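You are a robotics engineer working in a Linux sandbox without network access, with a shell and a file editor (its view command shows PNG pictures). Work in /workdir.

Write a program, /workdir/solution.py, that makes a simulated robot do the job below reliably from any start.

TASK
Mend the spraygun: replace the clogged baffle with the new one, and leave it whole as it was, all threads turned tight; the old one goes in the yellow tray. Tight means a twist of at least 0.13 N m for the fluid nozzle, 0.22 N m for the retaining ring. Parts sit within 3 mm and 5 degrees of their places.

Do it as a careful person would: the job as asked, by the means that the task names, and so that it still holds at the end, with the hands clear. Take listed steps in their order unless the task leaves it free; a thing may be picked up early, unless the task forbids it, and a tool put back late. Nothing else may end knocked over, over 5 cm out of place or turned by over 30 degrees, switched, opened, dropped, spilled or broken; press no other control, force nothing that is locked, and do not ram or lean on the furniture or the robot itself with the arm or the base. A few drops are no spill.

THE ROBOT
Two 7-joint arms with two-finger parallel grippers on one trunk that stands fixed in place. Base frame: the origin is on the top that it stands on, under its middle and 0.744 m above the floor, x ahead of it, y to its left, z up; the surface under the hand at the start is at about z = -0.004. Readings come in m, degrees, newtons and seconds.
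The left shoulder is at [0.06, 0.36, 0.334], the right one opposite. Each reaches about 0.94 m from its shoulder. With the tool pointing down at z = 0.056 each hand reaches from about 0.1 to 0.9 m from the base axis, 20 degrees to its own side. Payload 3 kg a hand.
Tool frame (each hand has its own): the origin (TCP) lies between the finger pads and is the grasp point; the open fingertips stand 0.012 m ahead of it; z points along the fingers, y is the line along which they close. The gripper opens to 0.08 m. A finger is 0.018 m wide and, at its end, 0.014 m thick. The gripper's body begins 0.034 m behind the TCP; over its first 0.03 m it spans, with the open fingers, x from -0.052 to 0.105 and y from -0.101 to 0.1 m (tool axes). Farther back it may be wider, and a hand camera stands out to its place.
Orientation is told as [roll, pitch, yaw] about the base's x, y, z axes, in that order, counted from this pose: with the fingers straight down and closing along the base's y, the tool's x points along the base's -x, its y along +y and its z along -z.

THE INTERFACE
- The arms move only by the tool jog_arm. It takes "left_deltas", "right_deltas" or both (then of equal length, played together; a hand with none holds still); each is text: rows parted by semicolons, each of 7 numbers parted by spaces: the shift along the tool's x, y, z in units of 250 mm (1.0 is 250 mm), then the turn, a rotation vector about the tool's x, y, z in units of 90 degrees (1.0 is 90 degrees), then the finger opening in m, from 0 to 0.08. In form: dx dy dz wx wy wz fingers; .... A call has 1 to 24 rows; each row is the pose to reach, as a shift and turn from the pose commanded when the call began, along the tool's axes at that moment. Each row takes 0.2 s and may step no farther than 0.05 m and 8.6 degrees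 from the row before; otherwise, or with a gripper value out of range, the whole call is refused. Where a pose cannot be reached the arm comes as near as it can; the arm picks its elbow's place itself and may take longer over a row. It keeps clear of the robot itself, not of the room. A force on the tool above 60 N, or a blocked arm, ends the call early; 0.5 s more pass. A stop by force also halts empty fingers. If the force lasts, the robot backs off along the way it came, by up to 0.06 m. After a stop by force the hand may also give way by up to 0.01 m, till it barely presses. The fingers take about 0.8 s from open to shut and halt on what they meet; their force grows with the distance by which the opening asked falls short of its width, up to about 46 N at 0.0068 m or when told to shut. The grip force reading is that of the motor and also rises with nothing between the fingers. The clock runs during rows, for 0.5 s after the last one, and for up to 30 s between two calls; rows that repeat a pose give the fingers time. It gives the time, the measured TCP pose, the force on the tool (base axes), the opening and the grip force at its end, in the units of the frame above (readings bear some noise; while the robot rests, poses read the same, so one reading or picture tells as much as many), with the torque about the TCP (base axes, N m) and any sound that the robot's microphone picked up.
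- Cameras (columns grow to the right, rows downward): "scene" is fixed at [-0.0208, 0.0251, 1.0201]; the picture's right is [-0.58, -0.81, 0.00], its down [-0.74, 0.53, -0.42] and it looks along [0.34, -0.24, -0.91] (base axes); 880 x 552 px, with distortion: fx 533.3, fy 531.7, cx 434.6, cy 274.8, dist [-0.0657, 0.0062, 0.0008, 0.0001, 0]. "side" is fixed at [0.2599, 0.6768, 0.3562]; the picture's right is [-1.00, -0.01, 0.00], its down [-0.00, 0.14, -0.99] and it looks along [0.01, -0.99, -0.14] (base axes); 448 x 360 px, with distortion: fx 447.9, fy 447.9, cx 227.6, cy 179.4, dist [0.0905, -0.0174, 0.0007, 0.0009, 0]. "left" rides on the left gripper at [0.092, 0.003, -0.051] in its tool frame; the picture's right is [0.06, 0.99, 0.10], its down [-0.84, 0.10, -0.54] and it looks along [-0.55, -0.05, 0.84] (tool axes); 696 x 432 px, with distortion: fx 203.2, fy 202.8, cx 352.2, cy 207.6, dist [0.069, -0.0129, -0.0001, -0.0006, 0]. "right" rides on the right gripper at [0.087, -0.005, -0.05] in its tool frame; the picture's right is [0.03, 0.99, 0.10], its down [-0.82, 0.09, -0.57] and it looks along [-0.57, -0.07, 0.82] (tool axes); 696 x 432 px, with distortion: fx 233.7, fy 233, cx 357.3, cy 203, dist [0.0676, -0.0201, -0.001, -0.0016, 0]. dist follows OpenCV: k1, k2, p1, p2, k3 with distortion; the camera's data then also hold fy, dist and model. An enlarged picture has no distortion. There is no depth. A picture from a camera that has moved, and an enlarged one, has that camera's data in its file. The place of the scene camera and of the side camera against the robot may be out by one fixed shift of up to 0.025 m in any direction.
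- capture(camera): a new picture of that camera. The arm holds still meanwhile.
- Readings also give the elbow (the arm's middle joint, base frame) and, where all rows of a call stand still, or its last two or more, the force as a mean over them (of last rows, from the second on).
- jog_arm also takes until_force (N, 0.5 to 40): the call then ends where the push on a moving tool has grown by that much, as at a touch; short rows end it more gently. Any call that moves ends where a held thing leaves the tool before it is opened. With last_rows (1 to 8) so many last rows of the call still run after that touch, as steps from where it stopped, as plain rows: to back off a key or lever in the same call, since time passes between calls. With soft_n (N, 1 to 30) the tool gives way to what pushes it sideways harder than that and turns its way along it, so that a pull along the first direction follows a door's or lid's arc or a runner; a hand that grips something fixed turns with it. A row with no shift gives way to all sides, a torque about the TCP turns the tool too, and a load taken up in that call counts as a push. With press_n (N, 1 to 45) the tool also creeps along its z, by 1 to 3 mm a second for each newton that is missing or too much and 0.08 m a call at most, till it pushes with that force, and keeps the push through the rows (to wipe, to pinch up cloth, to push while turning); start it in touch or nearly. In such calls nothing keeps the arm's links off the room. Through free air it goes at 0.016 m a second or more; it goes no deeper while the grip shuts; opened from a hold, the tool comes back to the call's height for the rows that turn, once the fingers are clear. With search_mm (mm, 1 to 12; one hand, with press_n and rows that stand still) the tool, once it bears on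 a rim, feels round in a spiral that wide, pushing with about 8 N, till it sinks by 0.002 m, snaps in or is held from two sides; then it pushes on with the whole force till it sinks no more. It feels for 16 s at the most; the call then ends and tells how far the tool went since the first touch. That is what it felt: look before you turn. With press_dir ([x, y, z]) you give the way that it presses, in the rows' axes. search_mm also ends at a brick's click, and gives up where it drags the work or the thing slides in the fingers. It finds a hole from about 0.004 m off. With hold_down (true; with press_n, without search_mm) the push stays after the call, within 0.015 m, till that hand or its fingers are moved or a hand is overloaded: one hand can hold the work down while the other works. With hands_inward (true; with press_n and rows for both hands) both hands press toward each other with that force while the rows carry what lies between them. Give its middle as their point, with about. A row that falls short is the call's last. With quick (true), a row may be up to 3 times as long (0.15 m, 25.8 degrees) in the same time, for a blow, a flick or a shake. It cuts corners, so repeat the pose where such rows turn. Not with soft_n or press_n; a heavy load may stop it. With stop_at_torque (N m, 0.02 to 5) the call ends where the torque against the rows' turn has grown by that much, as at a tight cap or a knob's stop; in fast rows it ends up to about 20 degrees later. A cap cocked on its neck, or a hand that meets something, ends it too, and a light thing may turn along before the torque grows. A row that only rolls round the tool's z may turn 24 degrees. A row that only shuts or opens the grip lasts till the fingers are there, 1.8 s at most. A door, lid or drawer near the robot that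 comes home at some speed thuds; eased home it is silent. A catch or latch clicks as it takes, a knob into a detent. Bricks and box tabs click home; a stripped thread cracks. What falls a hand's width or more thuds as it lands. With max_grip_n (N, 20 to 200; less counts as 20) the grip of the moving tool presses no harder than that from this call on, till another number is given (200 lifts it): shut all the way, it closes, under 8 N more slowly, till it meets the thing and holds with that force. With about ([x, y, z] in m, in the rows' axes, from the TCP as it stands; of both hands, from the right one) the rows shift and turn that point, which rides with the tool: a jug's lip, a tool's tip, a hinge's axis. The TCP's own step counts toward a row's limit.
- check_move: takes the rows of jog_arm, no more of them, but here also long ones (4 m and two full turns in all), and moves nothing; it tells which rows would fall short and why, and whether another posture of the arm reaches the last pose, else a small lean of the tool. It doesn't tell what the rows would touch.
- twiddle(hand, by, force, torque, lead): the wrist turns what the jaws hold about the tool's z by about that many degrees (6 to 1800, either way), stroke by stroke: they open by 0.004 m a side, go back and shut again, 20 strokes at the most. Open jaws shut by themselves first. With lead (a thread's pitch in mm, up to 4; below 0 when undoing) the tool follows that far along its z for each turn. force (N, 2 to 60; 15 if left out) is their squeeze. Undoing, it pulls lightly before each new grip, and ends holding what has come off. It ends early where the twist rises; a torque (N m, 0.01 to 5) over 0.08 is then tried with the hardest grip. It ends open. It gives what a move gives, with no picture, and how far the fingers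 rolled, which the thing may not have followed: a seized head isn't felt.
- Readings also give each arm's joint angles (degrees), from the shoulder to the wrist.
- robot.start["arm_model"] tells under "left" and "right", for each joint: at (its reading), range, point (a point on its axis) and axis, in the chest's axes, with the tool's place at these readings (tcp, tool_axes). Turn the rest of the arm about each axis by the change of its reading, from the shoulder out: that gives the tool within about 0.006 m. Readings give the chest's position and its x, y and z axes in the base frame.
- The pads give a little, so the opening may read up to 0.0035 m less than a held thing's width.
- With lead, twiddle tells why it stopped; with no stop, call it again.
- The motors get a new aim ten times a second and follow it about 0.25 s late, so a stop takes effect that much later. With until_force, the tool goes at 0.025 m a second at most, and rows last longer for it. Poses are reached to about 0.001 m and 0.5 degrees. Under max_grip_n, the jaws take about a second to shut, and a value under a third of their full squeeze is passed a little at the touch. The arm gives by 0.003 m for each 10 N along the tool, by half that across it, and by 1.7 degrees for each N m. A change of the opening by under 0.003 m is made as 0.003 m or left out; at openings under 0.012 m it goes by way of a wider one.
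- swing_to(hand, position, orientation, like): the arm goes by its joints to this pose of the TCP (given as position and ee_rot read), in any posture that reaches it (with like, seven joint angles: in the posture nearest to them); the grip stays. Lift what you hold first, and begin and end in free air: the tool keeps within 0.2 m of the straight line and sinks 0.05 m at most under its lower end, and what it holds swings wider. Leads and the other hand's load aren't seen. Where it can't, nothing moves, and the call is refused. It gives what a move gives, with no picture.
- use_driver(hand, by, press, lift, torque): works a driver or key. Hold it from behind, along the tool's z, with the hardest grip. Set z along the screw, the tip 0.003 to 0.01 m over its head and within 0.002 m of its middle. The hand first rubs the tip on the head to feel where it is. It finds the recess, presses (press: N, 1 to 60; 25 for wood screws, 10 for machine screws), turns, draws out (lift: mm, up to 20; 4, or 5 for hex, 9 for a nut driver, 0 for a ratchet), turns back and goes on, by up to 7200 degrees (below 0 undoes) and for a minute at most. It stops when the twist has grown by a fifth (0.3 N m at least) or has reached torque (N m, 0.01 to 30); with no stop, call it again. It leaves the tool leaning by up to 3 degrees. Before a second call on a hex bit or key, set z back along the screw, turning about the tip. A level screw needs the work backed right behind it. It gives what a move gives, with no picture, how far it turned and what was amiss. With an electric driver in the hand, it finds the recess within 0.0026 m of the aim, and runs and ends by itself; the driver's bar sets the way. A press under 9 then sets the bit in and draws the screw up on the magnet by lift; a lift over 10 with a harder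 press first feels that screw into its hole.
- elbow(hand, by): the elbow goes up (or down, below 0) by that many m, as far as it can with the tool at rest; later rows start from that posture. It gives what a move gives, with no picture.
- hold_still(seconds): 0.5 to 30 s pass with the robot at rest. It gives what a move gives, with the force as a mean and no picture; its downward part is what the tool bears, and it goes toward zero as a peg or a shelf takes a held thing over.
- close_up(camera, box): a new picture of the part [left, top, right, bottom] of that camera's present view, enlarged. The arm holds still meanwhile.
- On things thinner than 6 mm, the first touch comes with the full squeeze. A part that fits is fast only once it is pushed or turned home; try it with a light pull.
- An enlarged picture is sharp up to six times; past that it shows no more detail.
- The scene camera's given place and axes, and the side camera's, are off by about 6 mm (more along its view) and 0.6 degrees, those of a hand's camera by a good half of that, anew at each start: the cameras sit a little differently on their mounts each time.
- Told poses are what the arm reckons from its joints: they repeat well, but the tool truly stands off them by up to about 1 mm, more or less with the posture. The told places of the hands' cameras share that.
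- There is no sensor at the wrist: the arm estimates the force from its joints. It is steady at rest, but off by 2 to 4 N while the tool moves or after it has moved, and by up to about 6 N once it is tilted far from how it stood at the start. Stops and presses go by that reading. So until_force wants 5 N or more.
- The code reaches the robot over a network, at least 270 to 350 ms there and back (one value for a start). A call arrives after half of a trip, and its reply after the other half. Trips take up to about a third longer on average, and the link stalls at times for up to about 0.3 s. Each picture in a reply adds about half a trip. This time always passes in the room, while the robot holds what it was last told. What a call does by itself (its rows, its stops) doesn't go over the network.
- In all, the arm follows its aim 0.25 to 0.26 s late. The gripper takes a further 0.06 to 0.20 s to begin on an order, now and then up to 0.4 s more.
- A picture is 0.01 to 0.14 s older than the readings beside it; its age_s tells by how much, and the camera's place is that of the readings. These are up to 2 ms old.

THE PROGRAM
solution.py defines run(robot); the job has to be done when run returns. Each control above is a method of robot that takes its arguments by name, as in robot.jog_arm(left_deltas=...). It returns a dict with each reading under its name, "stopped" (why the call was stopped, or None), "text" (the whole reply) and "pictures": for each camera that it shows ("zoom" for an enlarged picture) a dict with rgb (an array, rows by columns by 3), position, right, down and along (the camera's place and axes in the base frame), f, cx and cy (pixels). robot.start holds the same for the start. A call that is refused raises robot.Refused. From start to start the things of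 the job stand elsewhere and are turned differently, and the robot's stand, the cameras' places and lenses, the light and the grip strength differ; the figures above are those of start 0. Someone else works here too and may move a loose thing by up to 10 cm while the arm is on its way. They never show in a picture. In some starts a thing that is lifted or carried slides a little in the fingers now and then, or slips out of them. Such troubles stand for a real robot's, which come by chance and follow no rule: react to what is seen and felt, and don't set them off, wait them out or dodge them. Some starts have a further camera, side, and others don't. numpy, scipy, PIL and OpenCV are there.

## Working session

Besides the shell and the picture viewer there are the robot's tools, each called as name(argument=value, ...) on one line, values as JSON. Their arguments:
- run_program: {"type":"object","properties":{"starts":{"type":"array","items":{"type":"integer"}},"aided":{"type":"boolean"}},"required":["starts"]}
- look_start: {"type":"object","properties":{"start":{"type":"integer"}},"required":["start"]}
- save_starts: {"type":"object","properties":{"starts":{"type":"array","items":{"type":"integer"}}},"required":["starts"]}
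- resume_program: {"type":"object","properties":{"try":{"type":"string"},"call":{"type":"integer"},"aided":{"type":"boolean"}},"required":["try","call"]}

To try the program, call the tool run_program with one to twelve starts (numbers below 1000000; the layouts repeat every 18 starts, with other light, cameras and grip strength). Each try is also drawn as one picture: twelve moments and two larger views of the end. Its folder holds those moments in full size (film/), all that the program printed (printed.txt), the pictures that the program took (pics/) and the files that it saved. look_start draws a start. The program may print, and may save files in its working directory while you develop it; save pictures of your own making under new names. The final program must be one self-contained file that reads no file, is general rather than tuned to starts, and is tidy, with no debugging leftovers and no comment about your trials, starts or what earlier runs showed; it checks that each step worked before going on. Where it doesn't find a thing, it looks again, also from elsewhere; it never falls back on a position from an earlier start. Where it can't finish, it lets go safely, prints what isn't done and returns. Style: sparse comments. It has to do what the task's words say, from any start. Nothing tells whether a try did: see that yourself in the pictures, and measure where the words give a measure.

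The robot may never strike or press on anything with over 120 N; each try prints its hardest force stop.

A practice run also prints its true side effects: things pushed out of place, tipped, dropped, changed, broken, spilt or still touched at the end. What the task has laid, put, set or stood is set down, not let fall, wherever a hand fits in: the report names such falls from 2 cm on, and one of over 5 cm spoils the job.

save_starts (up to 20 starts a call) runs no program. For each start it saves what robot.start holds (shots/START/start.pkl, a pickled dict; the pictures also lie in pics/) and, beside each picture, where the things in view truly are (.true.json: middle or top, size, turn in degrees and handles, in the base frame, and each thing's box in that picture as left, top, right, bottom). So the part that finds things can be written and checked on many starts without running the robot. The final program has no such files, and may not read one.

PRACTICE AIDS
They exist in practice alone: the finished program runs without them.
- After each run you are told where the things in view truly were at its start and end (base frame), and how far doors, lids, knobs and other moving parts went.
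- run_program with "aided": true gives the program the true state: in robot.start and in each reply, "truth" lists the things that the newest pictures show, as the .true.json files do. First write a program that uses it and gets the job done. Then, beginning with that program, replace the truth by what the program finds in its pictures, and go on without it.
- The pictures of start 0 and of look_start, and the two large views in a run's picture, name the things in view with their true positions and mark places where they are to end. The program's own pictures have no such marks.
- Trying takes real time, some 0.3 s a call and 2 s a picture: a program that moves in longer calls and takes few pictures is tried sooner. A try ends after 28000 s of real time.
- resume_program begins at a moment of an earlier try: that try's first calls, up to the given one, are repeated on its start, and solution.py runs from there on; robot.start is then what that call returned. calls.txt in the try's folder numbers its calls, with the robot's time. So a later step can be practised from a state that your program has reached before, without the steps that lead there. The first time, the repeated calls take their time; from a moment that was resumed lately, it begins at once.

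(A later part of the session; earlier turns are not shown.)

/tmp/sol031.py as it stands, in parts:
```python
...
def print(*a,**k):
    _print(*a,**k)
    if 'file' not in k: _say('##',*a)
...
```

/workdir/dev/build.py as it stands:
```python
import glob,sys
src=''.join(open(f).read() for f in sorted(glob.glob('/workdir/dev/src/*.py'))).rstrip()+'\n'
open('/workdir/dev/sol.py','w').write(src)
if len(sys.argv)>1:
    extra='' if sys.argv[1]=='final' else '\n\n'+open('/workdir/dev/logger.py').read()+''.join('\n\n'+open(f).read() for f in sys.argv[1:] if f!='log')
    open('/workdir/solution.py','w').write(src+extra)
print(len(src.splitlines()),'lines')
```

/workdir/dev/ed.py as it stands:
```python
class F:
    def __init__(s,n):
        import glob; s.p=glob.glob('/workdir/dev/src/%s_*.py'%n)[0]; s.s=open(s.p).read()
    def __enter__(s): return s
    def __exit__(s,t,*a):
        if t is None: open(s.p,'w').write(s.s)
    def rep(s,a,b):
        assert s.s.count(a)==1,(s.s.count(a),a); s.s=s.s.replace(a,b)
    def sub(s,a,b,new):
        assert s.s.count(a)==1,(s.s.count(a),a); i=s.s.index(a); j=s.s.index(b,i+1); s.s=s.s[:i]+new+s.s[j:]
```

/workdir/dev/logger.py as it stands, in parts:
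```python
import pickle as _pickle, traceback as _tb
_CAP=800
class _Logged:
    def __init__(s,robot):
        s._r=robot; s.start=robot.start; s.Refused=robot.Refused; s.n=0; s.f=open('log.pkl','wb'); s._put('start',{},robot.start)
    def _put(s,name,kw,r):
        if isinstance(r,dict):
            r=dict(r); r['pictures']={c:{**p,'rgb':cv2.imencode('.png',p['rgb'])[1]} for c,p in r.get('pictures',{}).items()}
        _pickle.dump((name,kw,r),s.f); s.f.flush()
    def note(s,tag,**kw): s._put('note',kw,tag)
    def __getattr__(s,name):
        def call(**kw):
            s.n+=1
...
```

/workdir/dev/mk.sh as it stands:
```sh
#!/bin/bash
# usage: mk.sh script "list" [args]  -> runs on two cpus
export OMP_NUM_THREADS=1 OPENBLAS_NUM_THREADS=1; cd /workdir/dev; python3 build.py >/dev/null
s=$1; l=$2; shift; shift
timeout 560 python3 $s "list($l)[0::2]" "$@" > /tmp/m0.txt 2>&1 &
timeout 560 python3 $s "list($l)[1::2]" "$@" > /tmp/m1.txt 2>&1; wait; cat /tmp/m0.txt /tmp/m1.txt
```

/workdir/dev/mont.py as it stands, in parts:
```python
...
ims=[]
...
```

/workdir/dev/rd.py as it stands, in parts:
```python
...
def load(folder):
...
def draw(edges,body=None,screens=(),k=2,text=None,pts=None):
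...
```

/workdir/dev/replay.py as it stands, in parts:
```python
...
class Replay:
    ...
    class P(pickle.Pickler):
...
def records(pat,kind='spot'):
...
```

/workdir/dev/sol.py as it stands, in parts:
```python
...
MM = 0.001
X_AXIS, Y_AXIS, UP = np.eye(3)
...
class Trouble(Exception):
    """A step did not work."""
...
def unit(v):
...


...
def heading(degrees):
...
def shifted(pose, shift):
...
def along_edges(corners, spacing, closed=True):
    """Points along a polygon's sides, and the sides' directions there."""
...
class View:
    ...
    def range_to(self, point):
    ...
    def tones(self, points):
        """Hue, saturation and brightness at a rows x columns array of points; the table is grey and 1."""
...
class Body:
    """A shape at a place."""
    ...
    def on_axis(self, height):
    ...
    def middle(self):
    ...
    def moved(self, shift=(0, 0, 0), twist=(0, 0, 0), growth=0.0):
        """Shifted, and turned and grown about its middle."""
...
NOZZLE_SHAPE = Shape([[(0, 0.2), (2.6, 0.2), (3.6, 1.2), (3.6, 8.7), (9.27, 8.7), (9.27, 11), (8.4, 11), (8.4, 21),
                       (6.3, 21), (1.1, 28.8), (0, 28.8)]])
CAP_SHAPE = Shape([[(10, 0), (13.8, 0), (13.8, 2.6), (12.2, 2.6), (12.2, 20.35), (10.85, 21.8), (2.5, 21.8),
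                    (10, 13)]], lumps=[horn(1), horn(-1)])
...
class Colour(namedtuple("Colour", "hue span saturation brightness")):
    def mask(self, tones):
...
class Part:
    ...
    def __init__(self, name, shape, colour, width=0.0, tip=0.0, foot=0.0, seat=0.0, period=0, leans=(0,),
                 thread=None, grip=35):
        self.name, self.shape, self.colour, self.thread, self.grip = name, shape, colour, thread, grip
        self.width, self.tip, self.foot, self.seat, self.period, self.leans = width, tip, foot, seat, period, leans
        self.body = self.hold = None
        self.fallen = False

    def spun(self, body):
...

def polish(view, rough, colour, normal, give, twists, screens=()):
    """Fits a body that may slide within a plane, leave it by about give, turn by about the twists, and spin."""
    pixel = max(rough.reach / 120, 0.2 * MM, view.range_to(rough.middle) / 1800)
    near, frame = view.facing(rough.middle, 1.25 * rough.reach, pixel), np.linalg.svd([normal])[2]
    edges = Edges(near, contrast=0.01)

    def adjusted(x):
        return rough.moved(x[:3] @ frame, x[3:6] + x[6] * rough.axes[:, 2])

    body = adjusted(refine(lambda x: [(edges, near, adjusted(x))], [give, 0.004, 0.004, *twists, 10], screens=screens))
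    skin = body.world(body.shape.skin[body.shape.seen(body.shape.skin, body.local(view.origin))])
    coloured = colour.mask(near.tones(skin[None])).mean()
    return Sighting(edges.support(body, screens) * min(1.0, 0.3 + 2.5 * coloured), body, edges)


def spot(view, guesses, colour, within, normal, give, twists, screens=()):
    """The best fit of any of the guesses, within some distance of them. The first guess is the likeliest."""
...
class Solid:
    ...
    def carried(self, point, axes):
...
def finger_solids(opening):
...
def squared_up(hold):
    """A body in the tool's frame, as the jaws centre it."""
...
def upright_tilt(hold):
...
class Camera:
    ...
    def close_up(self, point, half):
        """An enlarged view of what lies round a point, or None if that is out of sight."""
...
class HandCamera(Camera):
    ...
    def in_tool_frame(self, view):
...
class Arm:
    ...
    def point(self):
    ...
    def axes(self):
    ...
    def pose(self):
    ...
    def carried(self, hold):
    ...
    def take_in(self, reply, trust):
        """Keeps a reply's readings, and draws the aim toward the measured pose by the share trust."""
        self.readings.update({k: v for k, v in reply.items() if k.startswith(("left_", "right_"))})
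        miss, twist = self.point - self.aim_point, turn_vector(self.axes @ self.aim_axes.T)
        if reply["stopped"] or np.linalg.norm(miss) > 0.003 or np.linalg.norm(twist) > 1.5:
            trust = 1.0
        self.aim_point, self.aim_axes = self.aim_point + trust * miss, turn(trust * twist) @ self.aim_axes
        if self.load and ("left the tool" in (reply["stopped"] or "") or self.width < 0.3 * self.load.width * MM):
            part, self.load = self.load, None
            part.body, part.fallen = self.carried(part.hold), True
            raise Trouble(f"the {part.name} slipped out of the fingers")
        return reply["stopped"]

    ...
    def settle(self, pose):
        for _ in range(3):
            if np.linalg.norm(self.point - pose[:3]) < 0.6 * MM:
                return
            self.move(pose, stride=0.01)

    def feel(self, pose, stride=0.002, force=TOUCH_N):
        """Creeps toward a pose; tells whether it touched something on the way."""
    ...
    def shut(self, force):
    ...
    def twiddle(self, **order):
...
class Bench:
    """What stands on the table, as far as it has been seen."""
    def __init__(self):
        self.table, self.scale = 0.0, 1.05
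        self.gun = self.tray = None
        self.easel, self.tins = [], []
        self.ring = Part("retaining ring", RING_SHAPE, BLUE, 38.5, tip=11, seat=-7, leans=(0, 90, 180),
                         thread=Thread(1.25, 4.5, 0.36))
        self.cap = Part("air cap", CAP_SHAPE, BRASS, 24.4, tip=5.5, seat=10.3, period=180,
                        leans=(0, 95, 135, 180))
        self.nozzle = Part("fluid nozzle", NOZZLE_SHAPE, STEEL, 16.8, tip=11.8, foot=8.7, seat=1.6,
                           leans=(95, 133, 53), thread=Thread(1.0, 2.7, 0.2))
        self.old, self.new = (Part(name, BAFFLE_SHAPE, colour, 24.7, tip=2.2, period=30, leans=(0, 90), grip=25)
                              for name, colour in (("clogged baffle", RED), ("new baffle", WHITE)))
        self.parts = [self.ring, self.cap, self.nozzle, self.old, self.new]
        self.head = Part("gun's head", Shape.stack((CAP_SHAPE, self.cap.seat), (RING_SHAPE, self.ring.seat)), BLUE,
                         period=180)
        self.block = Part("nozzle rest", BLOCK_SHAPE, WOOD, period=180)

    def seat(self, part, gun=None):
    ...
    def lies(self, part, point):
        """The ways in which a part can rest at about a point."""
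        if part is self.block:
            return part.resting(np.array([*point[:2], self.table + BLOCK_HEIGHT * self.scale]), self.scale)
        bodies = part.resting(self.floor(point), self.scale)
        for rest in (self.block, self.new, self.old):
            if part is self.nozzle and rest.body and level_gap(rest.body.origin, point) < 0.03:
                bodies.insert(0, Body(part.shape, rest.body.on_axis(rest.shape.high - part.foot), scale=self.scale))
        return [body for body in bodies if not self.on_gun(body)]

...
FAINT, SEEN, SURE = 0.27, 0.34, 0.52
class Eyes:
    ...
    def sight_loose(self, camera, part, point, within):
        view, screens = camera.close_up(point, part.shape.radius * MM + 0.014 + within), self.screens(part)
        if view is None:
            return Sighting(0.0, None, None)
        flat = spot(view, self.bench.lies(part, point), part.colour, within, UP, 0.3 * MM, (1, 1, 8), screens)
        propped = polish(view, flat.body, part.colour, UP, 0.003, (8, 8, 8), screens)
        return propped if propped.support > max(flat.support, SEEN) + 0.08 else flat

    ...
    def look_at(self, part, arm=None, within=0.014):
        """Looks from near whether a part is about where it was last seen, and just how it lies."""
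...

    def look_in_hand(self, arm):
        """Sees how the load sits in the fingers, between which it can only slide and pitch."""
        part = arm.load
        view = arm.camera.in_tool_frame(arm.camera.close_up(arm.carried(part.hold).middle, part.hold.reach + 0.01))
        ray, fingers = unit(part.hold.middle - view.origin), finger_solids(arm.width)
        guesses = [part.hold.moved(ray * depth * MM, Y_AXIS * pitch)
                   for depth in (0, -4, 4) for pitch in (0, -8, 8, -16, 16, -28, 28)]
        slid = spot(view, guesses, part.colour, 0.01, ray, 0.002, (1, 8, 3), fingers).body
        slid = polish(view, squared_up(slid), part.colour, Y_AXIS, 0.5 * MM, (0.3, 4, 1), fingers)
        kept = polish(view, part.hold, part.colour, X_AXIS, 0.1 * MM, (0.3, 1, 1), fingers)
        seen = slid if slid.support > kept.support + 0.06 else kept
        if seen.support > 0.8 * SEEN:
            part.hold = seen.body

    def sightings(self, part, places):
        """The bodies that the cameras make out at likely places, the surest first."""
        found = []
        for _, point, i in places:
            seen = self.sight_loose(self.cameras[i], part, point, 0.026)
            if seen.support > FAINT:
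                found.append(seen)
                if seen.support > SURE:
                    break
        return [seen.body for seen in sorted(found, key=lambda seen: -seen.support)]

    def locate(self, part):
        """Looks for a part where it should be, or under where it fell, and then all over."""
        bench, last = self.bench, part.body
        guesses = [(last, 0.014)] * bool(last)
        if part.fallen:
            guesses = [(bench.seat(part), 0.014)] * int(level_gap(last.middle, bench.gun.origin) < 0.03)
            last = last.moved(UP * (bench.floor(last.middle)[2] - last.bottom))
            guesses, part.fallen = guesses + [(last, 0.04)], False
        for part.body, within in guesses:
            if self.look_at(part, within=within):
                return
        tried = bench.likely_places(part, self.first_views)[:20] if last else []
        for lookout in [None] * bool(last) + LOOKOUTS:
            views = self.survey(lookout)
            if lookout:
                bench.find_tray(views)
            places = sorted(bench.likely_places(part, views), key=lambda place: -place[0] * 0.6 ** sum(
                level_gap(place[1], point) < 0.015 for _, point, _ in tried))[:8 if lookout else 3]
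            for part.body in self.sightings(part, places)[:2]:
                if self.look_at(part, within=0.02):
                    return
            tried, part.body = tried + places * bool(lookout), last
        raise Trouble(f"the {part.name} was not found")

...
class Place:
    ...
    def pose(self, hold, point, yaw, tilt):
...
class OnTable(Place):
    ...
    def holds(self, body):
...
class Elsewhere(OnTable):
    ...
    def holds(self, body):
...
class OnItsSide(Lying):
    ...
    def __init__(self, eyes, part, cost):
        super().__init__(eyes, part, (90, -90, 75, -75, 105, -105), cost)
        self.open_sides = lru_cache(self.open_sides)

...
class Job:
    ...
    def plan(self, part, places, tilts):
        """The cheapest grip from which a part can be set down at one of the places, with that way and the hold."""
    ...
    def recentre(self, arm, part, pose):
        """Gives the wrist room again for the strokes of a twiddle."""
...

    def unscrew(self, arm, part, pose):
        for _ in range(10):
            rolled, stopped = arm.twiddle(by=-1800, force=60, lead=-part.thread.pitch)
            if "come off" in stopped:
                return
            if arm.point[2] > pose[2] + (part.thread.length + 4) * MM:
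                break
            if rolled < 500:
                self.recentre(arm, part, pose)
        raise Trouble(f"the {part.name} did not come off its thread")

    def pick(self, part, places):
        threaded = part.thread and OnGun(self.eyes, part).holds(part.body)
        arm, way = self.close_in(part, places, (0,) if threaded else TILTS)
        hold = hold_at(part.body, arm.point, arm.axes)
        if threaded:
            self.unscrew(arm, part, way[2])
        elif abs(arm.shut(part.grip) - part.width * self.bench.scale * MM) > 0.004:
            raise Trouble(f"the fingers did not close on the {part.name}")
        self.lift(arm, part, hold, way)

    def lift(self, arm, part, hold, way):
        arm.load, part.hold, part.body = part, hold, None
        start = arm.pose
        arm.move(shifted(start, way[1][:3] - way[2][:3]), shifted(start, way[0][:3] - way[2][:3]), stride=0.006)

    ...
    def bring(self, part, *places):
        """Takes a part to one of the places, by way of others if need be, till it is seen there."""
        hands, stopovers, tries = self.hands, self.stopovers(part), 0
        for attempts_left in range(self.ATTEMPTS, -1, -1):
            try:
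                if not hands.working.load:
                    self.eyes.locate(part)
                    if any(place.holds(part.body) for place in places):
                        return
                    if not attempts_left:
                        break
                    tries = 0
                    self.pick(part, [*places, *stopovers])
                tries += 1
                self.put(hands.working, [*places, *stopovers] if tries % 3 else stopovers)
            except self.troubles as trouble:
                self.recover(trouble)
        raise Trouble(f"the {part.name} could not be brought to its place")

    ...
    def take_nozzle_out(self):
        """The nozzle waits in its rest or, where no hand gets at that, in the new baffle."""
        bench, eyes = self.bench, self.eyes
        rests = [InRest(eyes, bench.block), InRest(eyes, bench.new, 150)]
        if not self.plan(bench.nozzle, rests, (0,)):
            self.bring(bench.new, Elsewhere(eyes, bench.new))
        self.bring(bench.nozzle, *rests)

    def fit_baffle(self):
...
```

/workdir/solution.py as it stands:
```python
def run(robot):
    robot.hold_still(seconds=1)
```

View /workdir/pics/m.jpg

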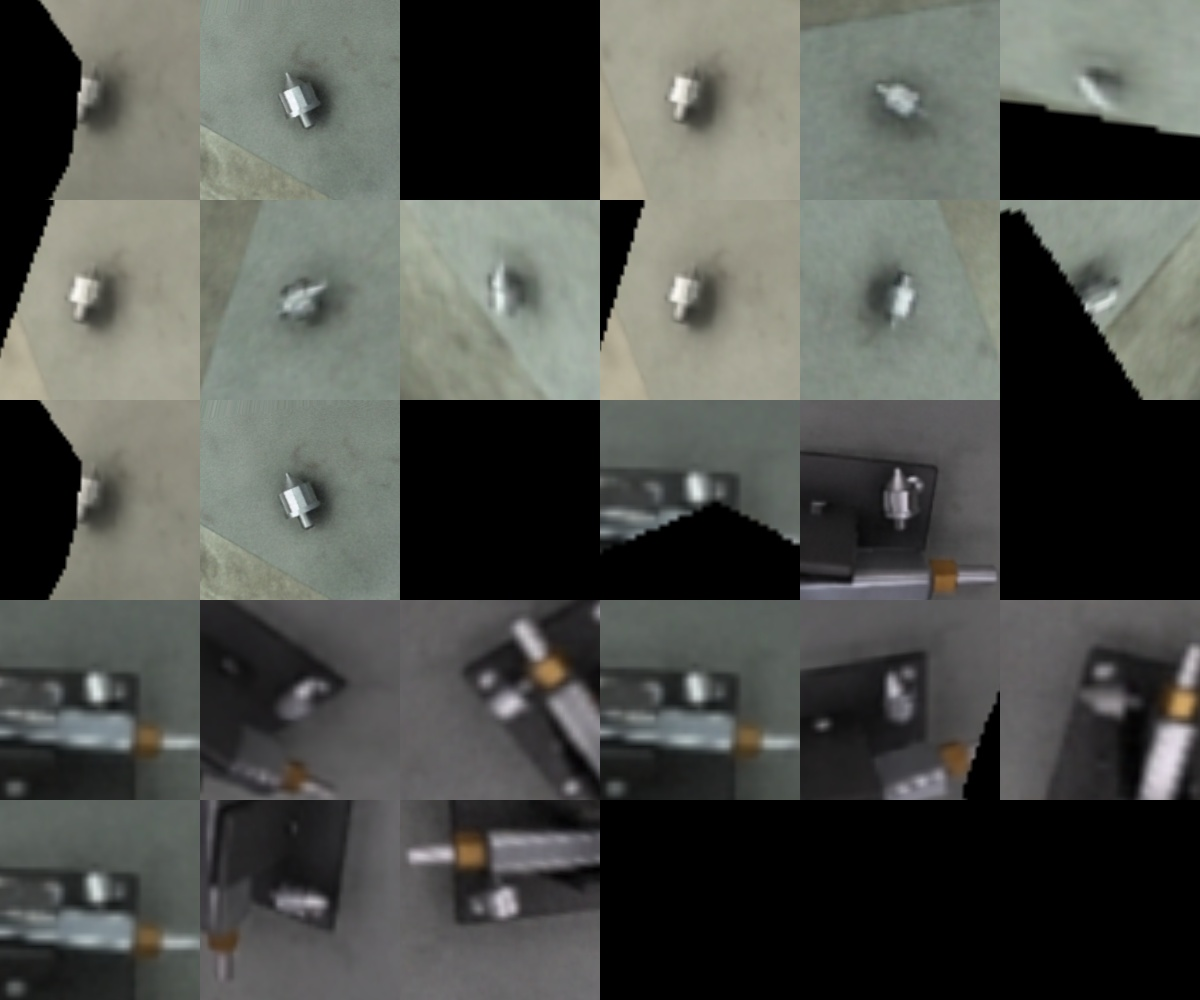

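```bash
cd /workdir; sed -n 123,140p runs/031_start0/debug.txt | cut -c1-150; echo; sed -n 135,152p runs/031_start12/debug.txt | cut -c1-150
```

```text
[290] ## the fluid nozzle slipped out of the fingers; trying again
[297] sight_loose nozzle sup 0.12 o [330.7 542.   17.2] d [29.7  0.7 10.3] lean 132.8 yaw 90.8 s 1.009 rng 0.14 n 72 t 1.0
[301] sight_loose nozzle sup 0.23 o [365.3 498.1  17.2] d [17.9  6.1 10.4] lean 133.0 yaw 47.0 s 1.009 rng 0.12 n 72 t 0.7
[302] sight_loose nozzle sup 0.14 o [364.8 498.8  17.2] d [15.4  2.8 10.4] lean 133.0 yaw 63.0 s 1.009 rng 1.17 n 72 t 0.5
[303] sight_loose nozzle sup 0.11 o [154.6 442.3   6.9] d [-0.9 -1.7  0. ] lean 95.1 yaw -173.7 s 1.009 rng 0.23 n 72 t 0.8
[312] find_tray True (array([ 172. , -164. ,    8.6]), 100) t 1.1
[313] sight_loose nozzle sup 0.22 o [363.7 485.9  -1.2] d [ 14.3 -12.1  -8.1] lean 53.0 yaw 59.4 s 1.009 rng 1.18 n 72 t 0.5
[314] sight_loose nozzle sup 0.18 o [363.7 494.8   6.9] d [10.3 -5.2  0. ] lean 95.1 yaw -125.6 s 1.009 rng 0.51 n 72 t 0.8
[315] sight_loose nozzle sup 0.26 o [369.6 467.5  17.2] d [14.2 -6.5 10.3] lean 132.8 yaw -88.3 s 1.009 rng 1.08 n 72 t 0.5
[316] sight_loose nozzle sup 0.06 o [484.4 197.8  -1.3] d [ 22.9 -14.2  -8.1] lean 52.9 yaw 62.3 s 1.009 rng 1.15 n 72 t 0.5
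[317] sight_loose nozzle sup 0.30 o [497.4 219.   17.2] d [39.9 -1.  10.4] lean 133.1 yaw 27.2 s 1.009 rng 0.57 n 72 t 0.8
[318] sight_loose nozzle sup 0.21 o [325.2   5.3  11.9] d [ 3.8 -0.7  0. ] lean 95.0 yaw -176.5 s 1.009 rng 0.69 n 72 t 0.9
[319] sight_loose nozzle sup 0.16 o [157.3 266.6  -1.2] d [13.8 20.6 -8.1] lean 53.1 yaw -116.8 s 1.009 rng 0.93 n 72 t 0.6
[320] sight_loose nozzle sup 0.17 o [320.9  -9.8  11.9] d [-0.5  0.2 -0. ] lean 95.0 yaw -179.7 s 1.009 rng 0.70 n 72 t 0.8
[325] sight_loose nozzle sup 0.23 o [500.7 223.8  17.2] d [27.4  9.7 10.3] lean 132.8 yaw 116.8 s 1.009 rng 0.15 n 72 t 0.7
[332] find_tray True (array([ 172. , -162. ,    8.6]), 96) t 1.1
[333] sight_loose nozzle sup 0.33 o [368.8 492.3  -1.2] d [13.4 16.3 -8.1] lean 53.0 yaw -77.6 s 1.009 rng 0.91 n 72 t 0.6
[334] sight_loose nozzle sup 0.26 o [563.1 330.2  17.3] d [15.7 10.2 10.5] lean 133.4 yaw 78.7 s 1.009 rng 0.77 n 72 t 0.7

[308] ## the fluid nozzle slipped out of the fingers; trying again
[311] sight_loose nozzle sup 0.20 o [ 234.2 -104.5    7.4] d [ 17.4 -35.4  -0.1] lean 94.6 yaw -40.9 s 1.069 rng 0.28 n 72 t 0.9
[315] sight_loose nozzle sup 0.36 o [ 238.1 -104.5   12.9] d [ 25.6 -24.5   0.1] lean 95.2 yaw 27.6 s 1.069 rng 1.09 n 72 t 0.6
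[316] sight_loose nozzle sup 0.13 o [143.8 150.8  21.2] d [ 25.8 -20.6  17.7] lean 94.2 yaw -104.4 s 1.069 rng 0.33 n 73 t 0.8
[317] sight_loose nozzle sup 0.16 o [ 364.7 -202.9   -1.1] d [48.1 51.1 -8.6] lean 53.1 yaw -132.5 s 1.069 rng 0.68 n 72 t 0.8
[318] sight_loose nozzle sup 0.23 o [ 204.5 -105.9    4.3] d [-6.   8.  -8.6] lean 53.2 yaw -133.7 s 1.069 rng 0.29 n 72 t 0.8
[326] find_tray True (array([  32. , -166. ,    8.6]), 80) t 1.2
[327] sight_loose nozzle sup 0.34 o [ 240.1 -134.6    4.3] d [ 31.6 -42.6  -8.6] lean 53.0 yaw 136.1 s 1.069 rng 0.64 n 72 t 0.8
[328] sight_loose nozzle sup 0.29 o [240.3 -82.   23.8] d [29.7 26.  11. ] lean 133.0 yaw 56.5 s 1.069 rng 0.78 n 72 t 0.7
[329] sight_loose nozzle sup 0.19 o [  34.  -208.8    3.1] d [37.4 11.2 -8.4] lean 53.7 yaw -120.0 s 1.069 rng 0.94 n 72 t 0.7
[330] sight_loose nozzle sup 0.37 o [ 537.7 -155.4   -1.1] d [25.1 -3.4 -8.6] lean 52.8 yaw 172.0 s 1.069 rng 1.19 n 72 t 0.6
[331] sight_loose nozzle sup 0.34 o [ 239.8 -134.6    4.2] d [ 25.2 -20.6  -8.6] lean 52.9 yaw 135.8 s 1.069 rng 0.64 n 72 t 0.8
[332] sight_loose nozzle sup 0.23 o [122.9 142.9   3.4] d [  4.9 -28.6   0. ] lean 0.3 yaw 0.0 s 1.069 rng 1.13 n 73 t 0.6
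[333] sight_loose nozzle sup 0.23 o [116.5 144.6  -1.1] d [ 7.9 14.6 -8.6] lean 53.1 yaw -45.8 s 1.069 rng 0.84 n 72 t 0.7
[334] sight_loose nozzle sup 0.03 o [  29.3 -226.8    7.6] d [10.7 13.2  0.1] lean 95.3 yaw 81.5 s 1.069 rng 0.68 n 72 t 0.8
[339] sight_loose nozzle sup 0.13 o [ 525.4 -172.3   18.4] d [ 15.4 -18.4  10.9] lean 132.5 yaw -99.2 s 1.069 rng 0.14 n 72 t 0.8
[342] sight_loose nozzle sup 0.17 o [ 233.1 -110.3   18.5] d [17.6 15.7 11. ] lean 132.9 yaw 133.5 s 1.069 rng 0.15 n 72 t 0.8
[349] find_tray True (array([  34. , -170. ,    8.6]), 80) t 1.3
```

```bash
cd /workdir; grep "sight_loose nozzle" runs/031_start{0,3,4,10,12}/debug.txt | awk '{for(i=1;i<=NF;i++){if($i=="lean")l=$(i+1); if($i=="rng")r=$(i+1)}; if(l>20 && r<0.22 && $5>0.27) print substr($1,15,3), substr($1,index($1,"[")), $5, l, r}' | tr '\n' ';' | cut -c1-1200; python3 dev/mont.py pics/m.jpg 4 400 runs/031_start0/fit/0301* runs/031_start12/fit/0311* runs/031_start12/fit/0342* runs/031_start0/fit/0253* 
```

```text
0/d [165] 0.44 94.6 0.17;0/d [168] 0.47 94.4 0.17;0/d [226] 0.41 94.5 0.15;0/d [231] 0.38 94.6 0.15;0/d [248] 0.39 94.7 0.15;0/d [253] 0.43 94.7 0.15;0/d [277] 0.55 133.3 0.15;0/d [281] 0.46 133.3 0.15;0/d [532] 0.28 53.1 0.15;4/d [258] 0.47 94.2 0.17;4/d [261] 0.49 94.2 0.17;4/d [266] 0.43 94.7 0.15;4/d [310] 0.43 94.4 0.15;4/d [315] 0.46 94.6 0.15;4/d [336] 0.46 94.6 0.15;4/d [341] 0.37 94.3 0.15;10/ [181] 0.56 51.9 0.20;12/ [158] 0.36 94.8 0.21;12/ [185] 0.42 94.5 0.15;12/ [276] 0.48 94.7 0.14;12/ [295] 0.42 52.7 0.14;12/ [299] 0.43 52.8 0.15;12/ [444] 0.30 95.2 0.20;12/ [641] 0.29 53.0 0.15;12/ [869] 0.29 53.3 0.15;12/ [943] 0.28 53.0 0.15;
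```

View /workdir/pics/m.jpg

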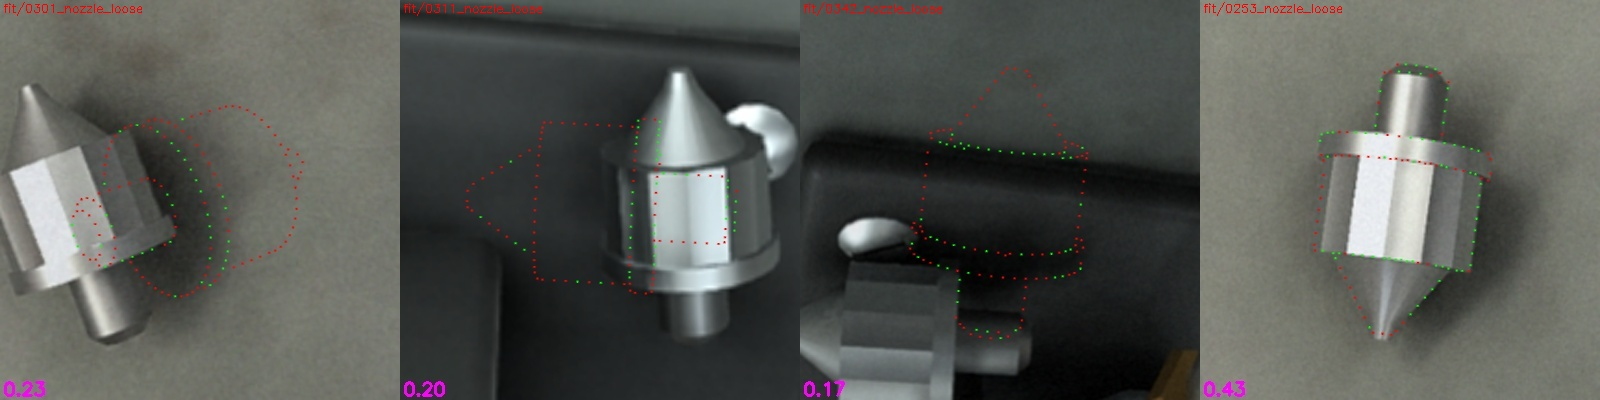

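```bash
cd /workdir; dev/mk.sh replay.py "[3,4,10,17,6,16]" 031 450; cd dev; python3 - <<'E'
from ed import F
with F('b') as f:
    f.rep("""                       (6.3, 21), (1.1, 28.8), (0, 28.8)]])
""","""                       (6.3, 21), (1.1, 28.8), (0, 28.8)]],
                     [along_edges([8.55 * heading(a) + UP * z for z in (11, 21)], 1.2, False) for a in range(15, 360, 30)])
""")
with F('e') as f:
    f.rep("""seat=1.6,
                           leans=(95, 133, 53),""","""seat=1.6, period=30,
                           leans=(95, 133, 53),""")
    f.rep("""                bodies.insert(0, Body(part.shape, rest.body.on_axis(rest.shape.high - part.foot), scale=self.scale))
""","""                bodies[:0] = part.spun(Body(part.shape, rest.body.on_axis(rest.shape.high - part.foot), scale=self.scale))
""")
E
python3 build.py; cat > t_noz.py <<'E'
import sys; sys.path.insert(0,'/workdir/dev')
from replay import *; import sol; from sol import *
N=Bench().nozzle; out={}
for pat in eval(sys.argv[1]):
  for r in records(pat):
    if r['part']!='fluid nozzle': continue
    a=list(r['args']); v=a[0]
    if v.range_to(a[1][0].middle)>.3: continue
    lying=len(a[1])>60 and r['body'].lean>20
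    a[1]=[s for g in a[1] for s in (N.spun(g) if g.lean<15 or g.lean>165 and g is a[1][0] else [g])]
    s=spot(*a); d=(s.body.middle-r['body'].middle)*1000
    if lying: print('%s:%d %.2f>%.2f l%d d%.0f;'%(r['run'][4:],r['n'],r['support'],s.support,s.body.lean,np.linalg.norm(d)),end=' ')
    else: out.setdefault(r['who'],[]).append([r['support'],s.support,np.linalg.norm(d)])
print()
for k,v in out.items(): print(k,len(v),np.percentile(v,[0,10,50,90,100],axis=0).T.round(2).tolist())
E
cd ..; dev/mk.sh t_noz.py "['031_*','030_*']"
```

```text
2172 lines
0:161 0.19>0.24 l94 d3; 0:165 0.44>0.47 l94 d0; 0:166 0.22>0.23 l94 d19; 0:167 0.24>0.23 l93 d58; 0:168 0.47>0.49 l94 d0; 0:226 0.41>0.46 l94 d0; 0:231 0.38>0.43 l94 d0; 0:248 0.39>0.38 l95 d5; 0:253 0.43>0.45 l94 d0; 0:268 0.09>0.12 l133 d10; 0:272 0.20>0.20 l53 d0; 0:277 0.55>0.54 l132 d0; 0:281 0.46>0.41 l133 d0; 0:297 0.12>0.10 l52 d85; 0:301 0.23>0.34 l94 d12; 0:303 0.11>0.20 l94 d13; 0:325 0.23>0.22 l132 d0; 0:345 0.21>0.21 l53 d0; 0:348 0.20>0.20 l133 d0; 0:369 0.21>0.20 l53 d17; 0:372 0.20>0.18 l94 d0; 0:380 0.09>0.10 l53 d8; 0:384 0.22>0.35 l94 d3; 0:386 0.19>0.19 l94 d3; 10:158 0.26>0.23 l94 d76; 10:162 0.21>0.22 l133 d2; 10:164 0.12>0.17 l52 d70; 10:181 0.56>0.51 l51 d0; 10:252 0.50>0.46 l52 d0; 10:254 0.49>0.46 l51 d0; 10:256 0.50>0.45 l51 d0; 10:258 0.50>0.45 l52 d0; 10:260 0.48>0.45 l52 d0; 10:261 0.49>0.44 l52 d0; 10:262 0.50>0.44 l52 d0; 10:263 0.50>0.44 l52 d0; 10:264 0.49>0.45 l51 d0; 10:265 0.50>0.44 l51 d0; 12:154 0.25>0.26 l52 d50; 12:158 0.36>0.40 l94 d0; 12:159 0.19>0.40 l94 d5; 12:161 0.20>0.40 l94 d5; 12:184 0.13>0.45 l94 d6; 12:185 0.42>0.45 l94 d0; 12:237 0.14>0.43 l94 d21; 12:246 0.19>0.16 l133 d2; 12:249 0.25>0.23 l53 d4; 12:270 0.06>0.07 l132 d4; 12:271 0.45>0.43 l94 d0; 12:276 0.48>0.50 l94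 d0; 12:295 0.42>0.38 l52 d1; 12:299 0.43>0.41 l53 d1; 12:311 0.20>0.41 l95 d9; 12:318 0.23>0.51 l94 d39; 12:339 0.13>0.13 l132 d0; 12:342 0.17>0.21 l53 d26; 12:362 0.08>0.06 l132 d2; 12:365 0.05>0.04 l53 d35; 12:384 0.26>0.29 l53 d4; 12:387 0.04>0.03 l133 d14; 4:254 0.25>0.54 l94 d5; 4:258 0.47>0.53 l94 d0; 4:261 0.49>0.53 l94 d0; 4:266 0.43>0.42 l94 d0; 4:281 0.08>0.05 l133 d0; 4:285 0.03>0.04 l94 d0; 4:287 0.15>0.25 l53 d9; 4:310 0.43>0.43 l94 d0; 4:315 0.46>0.47 l94 d0; 4:336 0.46>0.47 l94 d0; 4:341 0.37>0.44 l94 d0; 
sight_on_gun 43 [[0.19, 0.51, 0.57, 0.6, 0.62], [0.19, 0.48, 0.52, 0.56, 0.58], [0.0, 0.01, 0.02, 0.03, 0.05]]
look_in_hand 43 [[0.43, 0.49, 0.55, 0.59, 0.63], [0.39, 0.48, 0.51, 0.55, 0.58], [0.01, 0.05, 0.31, 0.9, 5.71]]
sight_loose 10 [[0.57, 0.58, 0.61, 0.67, 0.68], [0.54, 0.54, 0.56, 0.63, 0.64], [0.01, 0.01, 0.02, 0.03, 0.06]]

sight_on_gun 65 [[0.14, 0.42, 0.51, 0.6, 0.66], [0.34, 0.41, 0.49, 0.56, 0.62], [0.0, 0.01, 0.02, 0.04, 5.27]]
look_in_hand 55 [[0.49, 0.51, 0.56, 0.6, 0.62], [0.47, 0.49, 0.52, 0.56, 0.59], [0.01, 0.05, 0.45, 0.8, 1.38]]
sight_loose 59 [[0.13, 0.14, 0.55, 0.62, 0.65], [0.15, 0.16, 0.52, 0.59, 0.63], [0.0, 0.01, 0.03, 2.29, 13.0]]
```

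```bash
cd /workdir/dev; cat > /tmp/t4.py <<'E'
import sys; sys.path.insert(0,'/workdir/dev')
from replay import *; import sol; from sol import *
N=Bench().nozzle; ims=[]
want={'031_0':[301,248,147],'031_12':[311,342,384],'031_4':[266],'031_10':[181]}
for pat,ns in want.items():
  for r in records(pat.replace('_','_start')):
    if r['n'] not in ns: continue
    a=list(r['args'])
    a[1]=[s for g in a[1] for s in (N.spun(g) if g.lean<15 else [g])]
    s=spot(*a); ims.append(cv2.resize(draw(s.edges,s.body,k=2,text='%.2f'%s.support),(400,400)))
cv2.imwrite('/workdir/pics/m.jpg',np.vstack([np.hstack(ims[:4]),np.hstack(ims[4:8])]))
E
python3 /tmp/t4.py
```

```text
(no output)
```

View /workdir/pics/m.jpg

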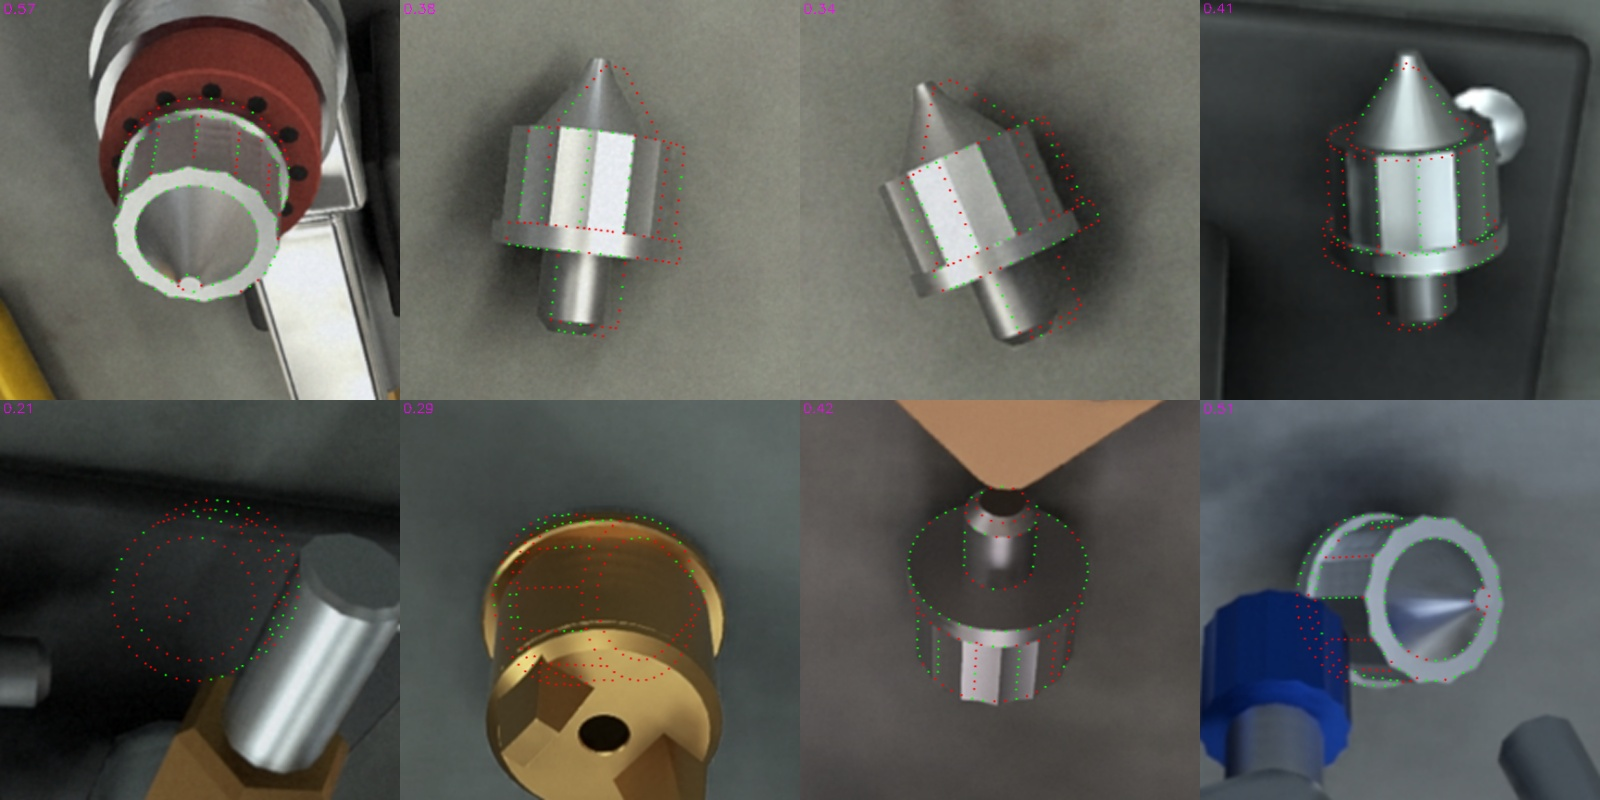

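```bash
cd /workdir; cat runs/03[01]_*/debug.txt | awk '$2=="look_in_hand" && $4=="sup"{print $3,$5}' | sort -k1,1 -k2n | awk '{c[$1]++; if(c[$1]<=6||$1=="cap"&&$2<.5&&$2>.3) s[$1]=s[$1]" "$2} END{for(k in s)print k,c[k],s[k]}'; cd dev; python3 - <<'E'
from ed import F
with F('c') as f:
    f.rep("""    coloured = colour.mask(near.tones(skin[None])).mean()
""","""    shade = np.clip(np.median(near.rgb / near.grey), 0.6, 1)
    coloured = colour.mask(near.tones(skin[None]) / [1, 1, shade]).mean()
""")
with F('b') as f:
    f.rep("        self.fallen = False\n","        self.fallen = self.lost = False\n")
with F('d') as f:
    f.rep("part.body, part.fallen = self.carried(part.hold), True","part.body, part.fallen, part.lost = self.carried(part.hold), True, True")
with F('g') as f:
    f.rep("""        propped = polish(view, flat.body""","""        if flat.body.lean > 45:
            rolled = [flat.body.moved(side * unit(np.cross(flat.body.axes[:, 2], UP))) for side in (-0.0045, 0.0045)]
            flat = surest([flat] + [polish(view, body, part.colour, UP, 0.3 * MM, (1, 1, 8), screens) for body in rolled])
        propped = polish(view, flat.body""")
    f.sub("    def look_in_hand(self, arm):","    def sightings(",'''    def sight_in_hand(self, arm, within):
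        """Between the fingers, the load can only slide and pitch."""
        part = arm.load
        view = arm.camera.in_tool_frame(arm.camera.close_up(arm.carried(part.hold).middle, part.hold.reach + within))
        ray, fingers = unit(part.hold.middle - view.origin), finger_solids(arm.width)
        guesses = [part.hold.moved(ray * depth, Y_AXIS * pitch) for depth in (*np.arange(0, 0.6 * within, 0.004), -0.004)
                   for pitch in (0, -8, 8, -16, 16, -28, 28)]
        slid = spot(view, guesses, part.colour, within, ray, 0.002, (1, 8, 3), fingers).body
        slid = polish(view, squared_up(slid), part.colour, Y_AXIS, 0.5 * MM, (0.3, 4, 1), fingers)
        kept = surest([polish(view, hold, part.colour, X_AXIS, 0.1 * MM, (0.3, 1, 1), fingers)
                       for hold in (part.spun(part.hold) if part.thread else [part.hold])])
        return slid if slid.support > kept.support + 0.06 else kept

    def look_in_hand(self, arm):
        for within in (0.01, 0.028):
            seen = self.sight_in_hand(arm, within)
            if seen.support > SEEN:
                arm.load.hold = seen.body
                return

''')
    f.rep("        if part.fallen:\n","        if part.lost:\n")
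    f.rep("guesses, part.fallen = guesses","guesses, part.lost = guesses")
    f.rep("""            for part.body in self.sightings(part, places)[:2]:
                if self.look_at(part, within=0.02):
""","""            likeliest = [bench.lies(part, point)[0] for _, point, _ in places[:1]]
            for part.body in self.sightings(part, places)[:2] + likeliest:
                if self.look_at(part, within=0.024):
""")
    f.sub("    def unscrew(self, arm, part, pose):","    def pick(",'''    def comes_away(self, arm, part):
        arm.shut(part.grip)
        return not arm.feel(shifted(arm.pose, UP * 0.008), 0.001, 9)

    def unscrew(self, arm, part, pose):
        """A part can catch at the very end of its thread; a quarter turn forward frees it."""
        thread = part.thread
        undone = (part.body.origin - self.bench.seat(part, arm.gun).origin)[2] / MM
        for _ in range(10):
            if undone > thread.length - 0.8 and self.comes_away(arm, part):
                return
            rolled, stopped = arm.twiddle(by=-1080, force=60, lead=-thread.pitch)
            undone += thread.pitch * rolled / 360
            if "come off" in stopped:
                return
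            if arm.point[2] > pose[2] + (thread.length + 4) * MM:
                break
            if "too hard" in stopped and undone > 1:
                arm.twiddle(by=90, force=25, lead=thread.pitch)
            elif rolled < 500:
                self.recentre(arm, part, pose)
        raise Trouble(f"the {part.name} did not come off its thread")

''')
    f.rep("        arm.load, part.hold, part.body = part, hold, None\n","        arm.load, part.hold, part.body, part.fallen = part, hold, None, False\n")
    f.rep("""                    if any(place.holds(part.body) for place in places):
                        return
""","""                    if any(place.holds(part.body) for place in places) and not (part.fallen and attempts_left > 4):
                        return
""")
    f.rep('''"""Takes a part to one of the places, by way of others if need be, till it is seen there."""''',
          '''"""Takes a part to one of the places, by way of others if need be, till it is seen there.

        One that has merely fallen there is set down properly.
        """''')
    f.rep("""        if not self.plan(bench.nozzle, rests, (0,)):
            self.bring(bench.new, Elsewhere(eyes, bench.new))
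        self.bring(bench.nozzle, *rests)
""","""        for _ in range(3):
            if self.plan(bench.nozzle, rests, (0,)):
                break
            self.bring(bench.new, Elsewhere(eyes, bench.new))
        self.bring(bench.nozzle, *rests)
""")
    f.rep("(90, -90, 75, -75, 105, -105), cost)","(90, -90, 75, -75, 105, -105, 50, -50, 40, -40), cost)")
with F('c') as f:
    f.rep('''def polish(view''','''def surest(sightings):
    return max(sightings, key=lambda sighting: sighting.support)


def polish(view''')
    f.rep("""screens))
    return max(sightings, key=lambda sighting: sighting.support)
""","""screens))
    return surest(sightings)
""")
E
python3 build.py; cat > /tmp/t5.py <<'E'
import sys,types; sys.path.insert(0,'/workdir/dev')
from replay import *; import sol; from sol import *
B=Bench(); NS=types.SimpleNamespace
for pat,ns in {'031_0':[301,248,384,161],'031_12':[311,159,161]}.items():
  for r in records(pat.replace('_','_start')):
    if r['n'] not in ns: continue
    a=r['args']; E=NS(screens=lambda p:a[7],bench=NS(lies=lambda *x:a[1]))
    s=Eyes.sight_loose(E,NS(close_up=lambda *x:a[0]),B.nozzle,UP,a[3]); print(pat,r['n'],round(s.support,2),s.body.middle.round(4),r['truth'].get('fluid nozzle',{}).get('centre'))
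for r in records('031_start17'):
    if r['n'] in(285,288,300,248,251):
        a=r['args']; P=B.cap if r['n']>260 else B.nozzle; P.hold=r['prior']; arm=NS(load=P,width=.0216 if P is B.cap else .017,carried=lambda h:h,camera=NS(in_tool_frame=lambda v:v,close_up=lambda *x:a[0]))
        for w in(.01,.028): s=Eyes.sight_in_hand(None,arm,w); print(r['n'],w,round(s.support,2),((s.body.origin-P.hold.origin)*1000).round(1),round(upright_tilt(s.body),1))
E
python3 /tmp/t5.py
```

```text
cap 104  0.10 0.10 0.13 0.17 0.18 0.19 0.31 0.34 0.36 0.39 0.39 0.40
ring 79  0.51 0.52 0.53 0.54 0.54 0.54
baffle 95  0.03 0.15 0.15 0.16 0.18 0.22
nozzle 117  0.43 0.45 0.47 0.48 0.49 0.49
2204 lines
031_0 161 0.24 [0.3624 0.1773 0.0187] [0.361, 0.168, 0.006]
031_0 248 0.39 [0.416  0.3029 0.0057] [0.419, 0.306, 0.005]
031_0 301 0.34 [0.3666 0.4978 0.0057] [0.368, 0.499, 0.006]
031_0 384 0.35 [0.3667 0.4982 0.0056] [0.368, 0.499, 0.006]
031_12 159 0.4 [ 0.2527 -0.0435  0.0062] [0.25, -0.042, 0.007]
031_12 161 0.4 [ 0.2527 -0.0435  0.0062] [0.25, -0.042, 0.007]
031_12 311 0.49 [ 0.2313 -0.0994  0.01  ] [0.232, -0.098, 0.013]
248 0.01 0.54 [ 0.  -0.2  0. ] -0.1
248 0.028 0.54 [ 0.  -0.2  0. ] -0.1
251 0.01 0.49 [0.  0.2 0.4] -0.2
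251 0.028 0.49 [0.  0.2 0.4] -0.2
285 0.01 0.19 [ 0.   0.2 -1.1] -26.6
285 0.028 0.35 [-11.   -0.    7.9] -41.9
288 0.01 0.17 [ 0.1  0.4 -0.9] -27.0
288 0.028 0.32 [-13.1  -0.3   6.4] -27.6
300 0.01 0.18 [ 0.  -0.3  0.1] -26.6
300 0.028 0.28 [-18.7  -0.4  10.8] -24.6
```

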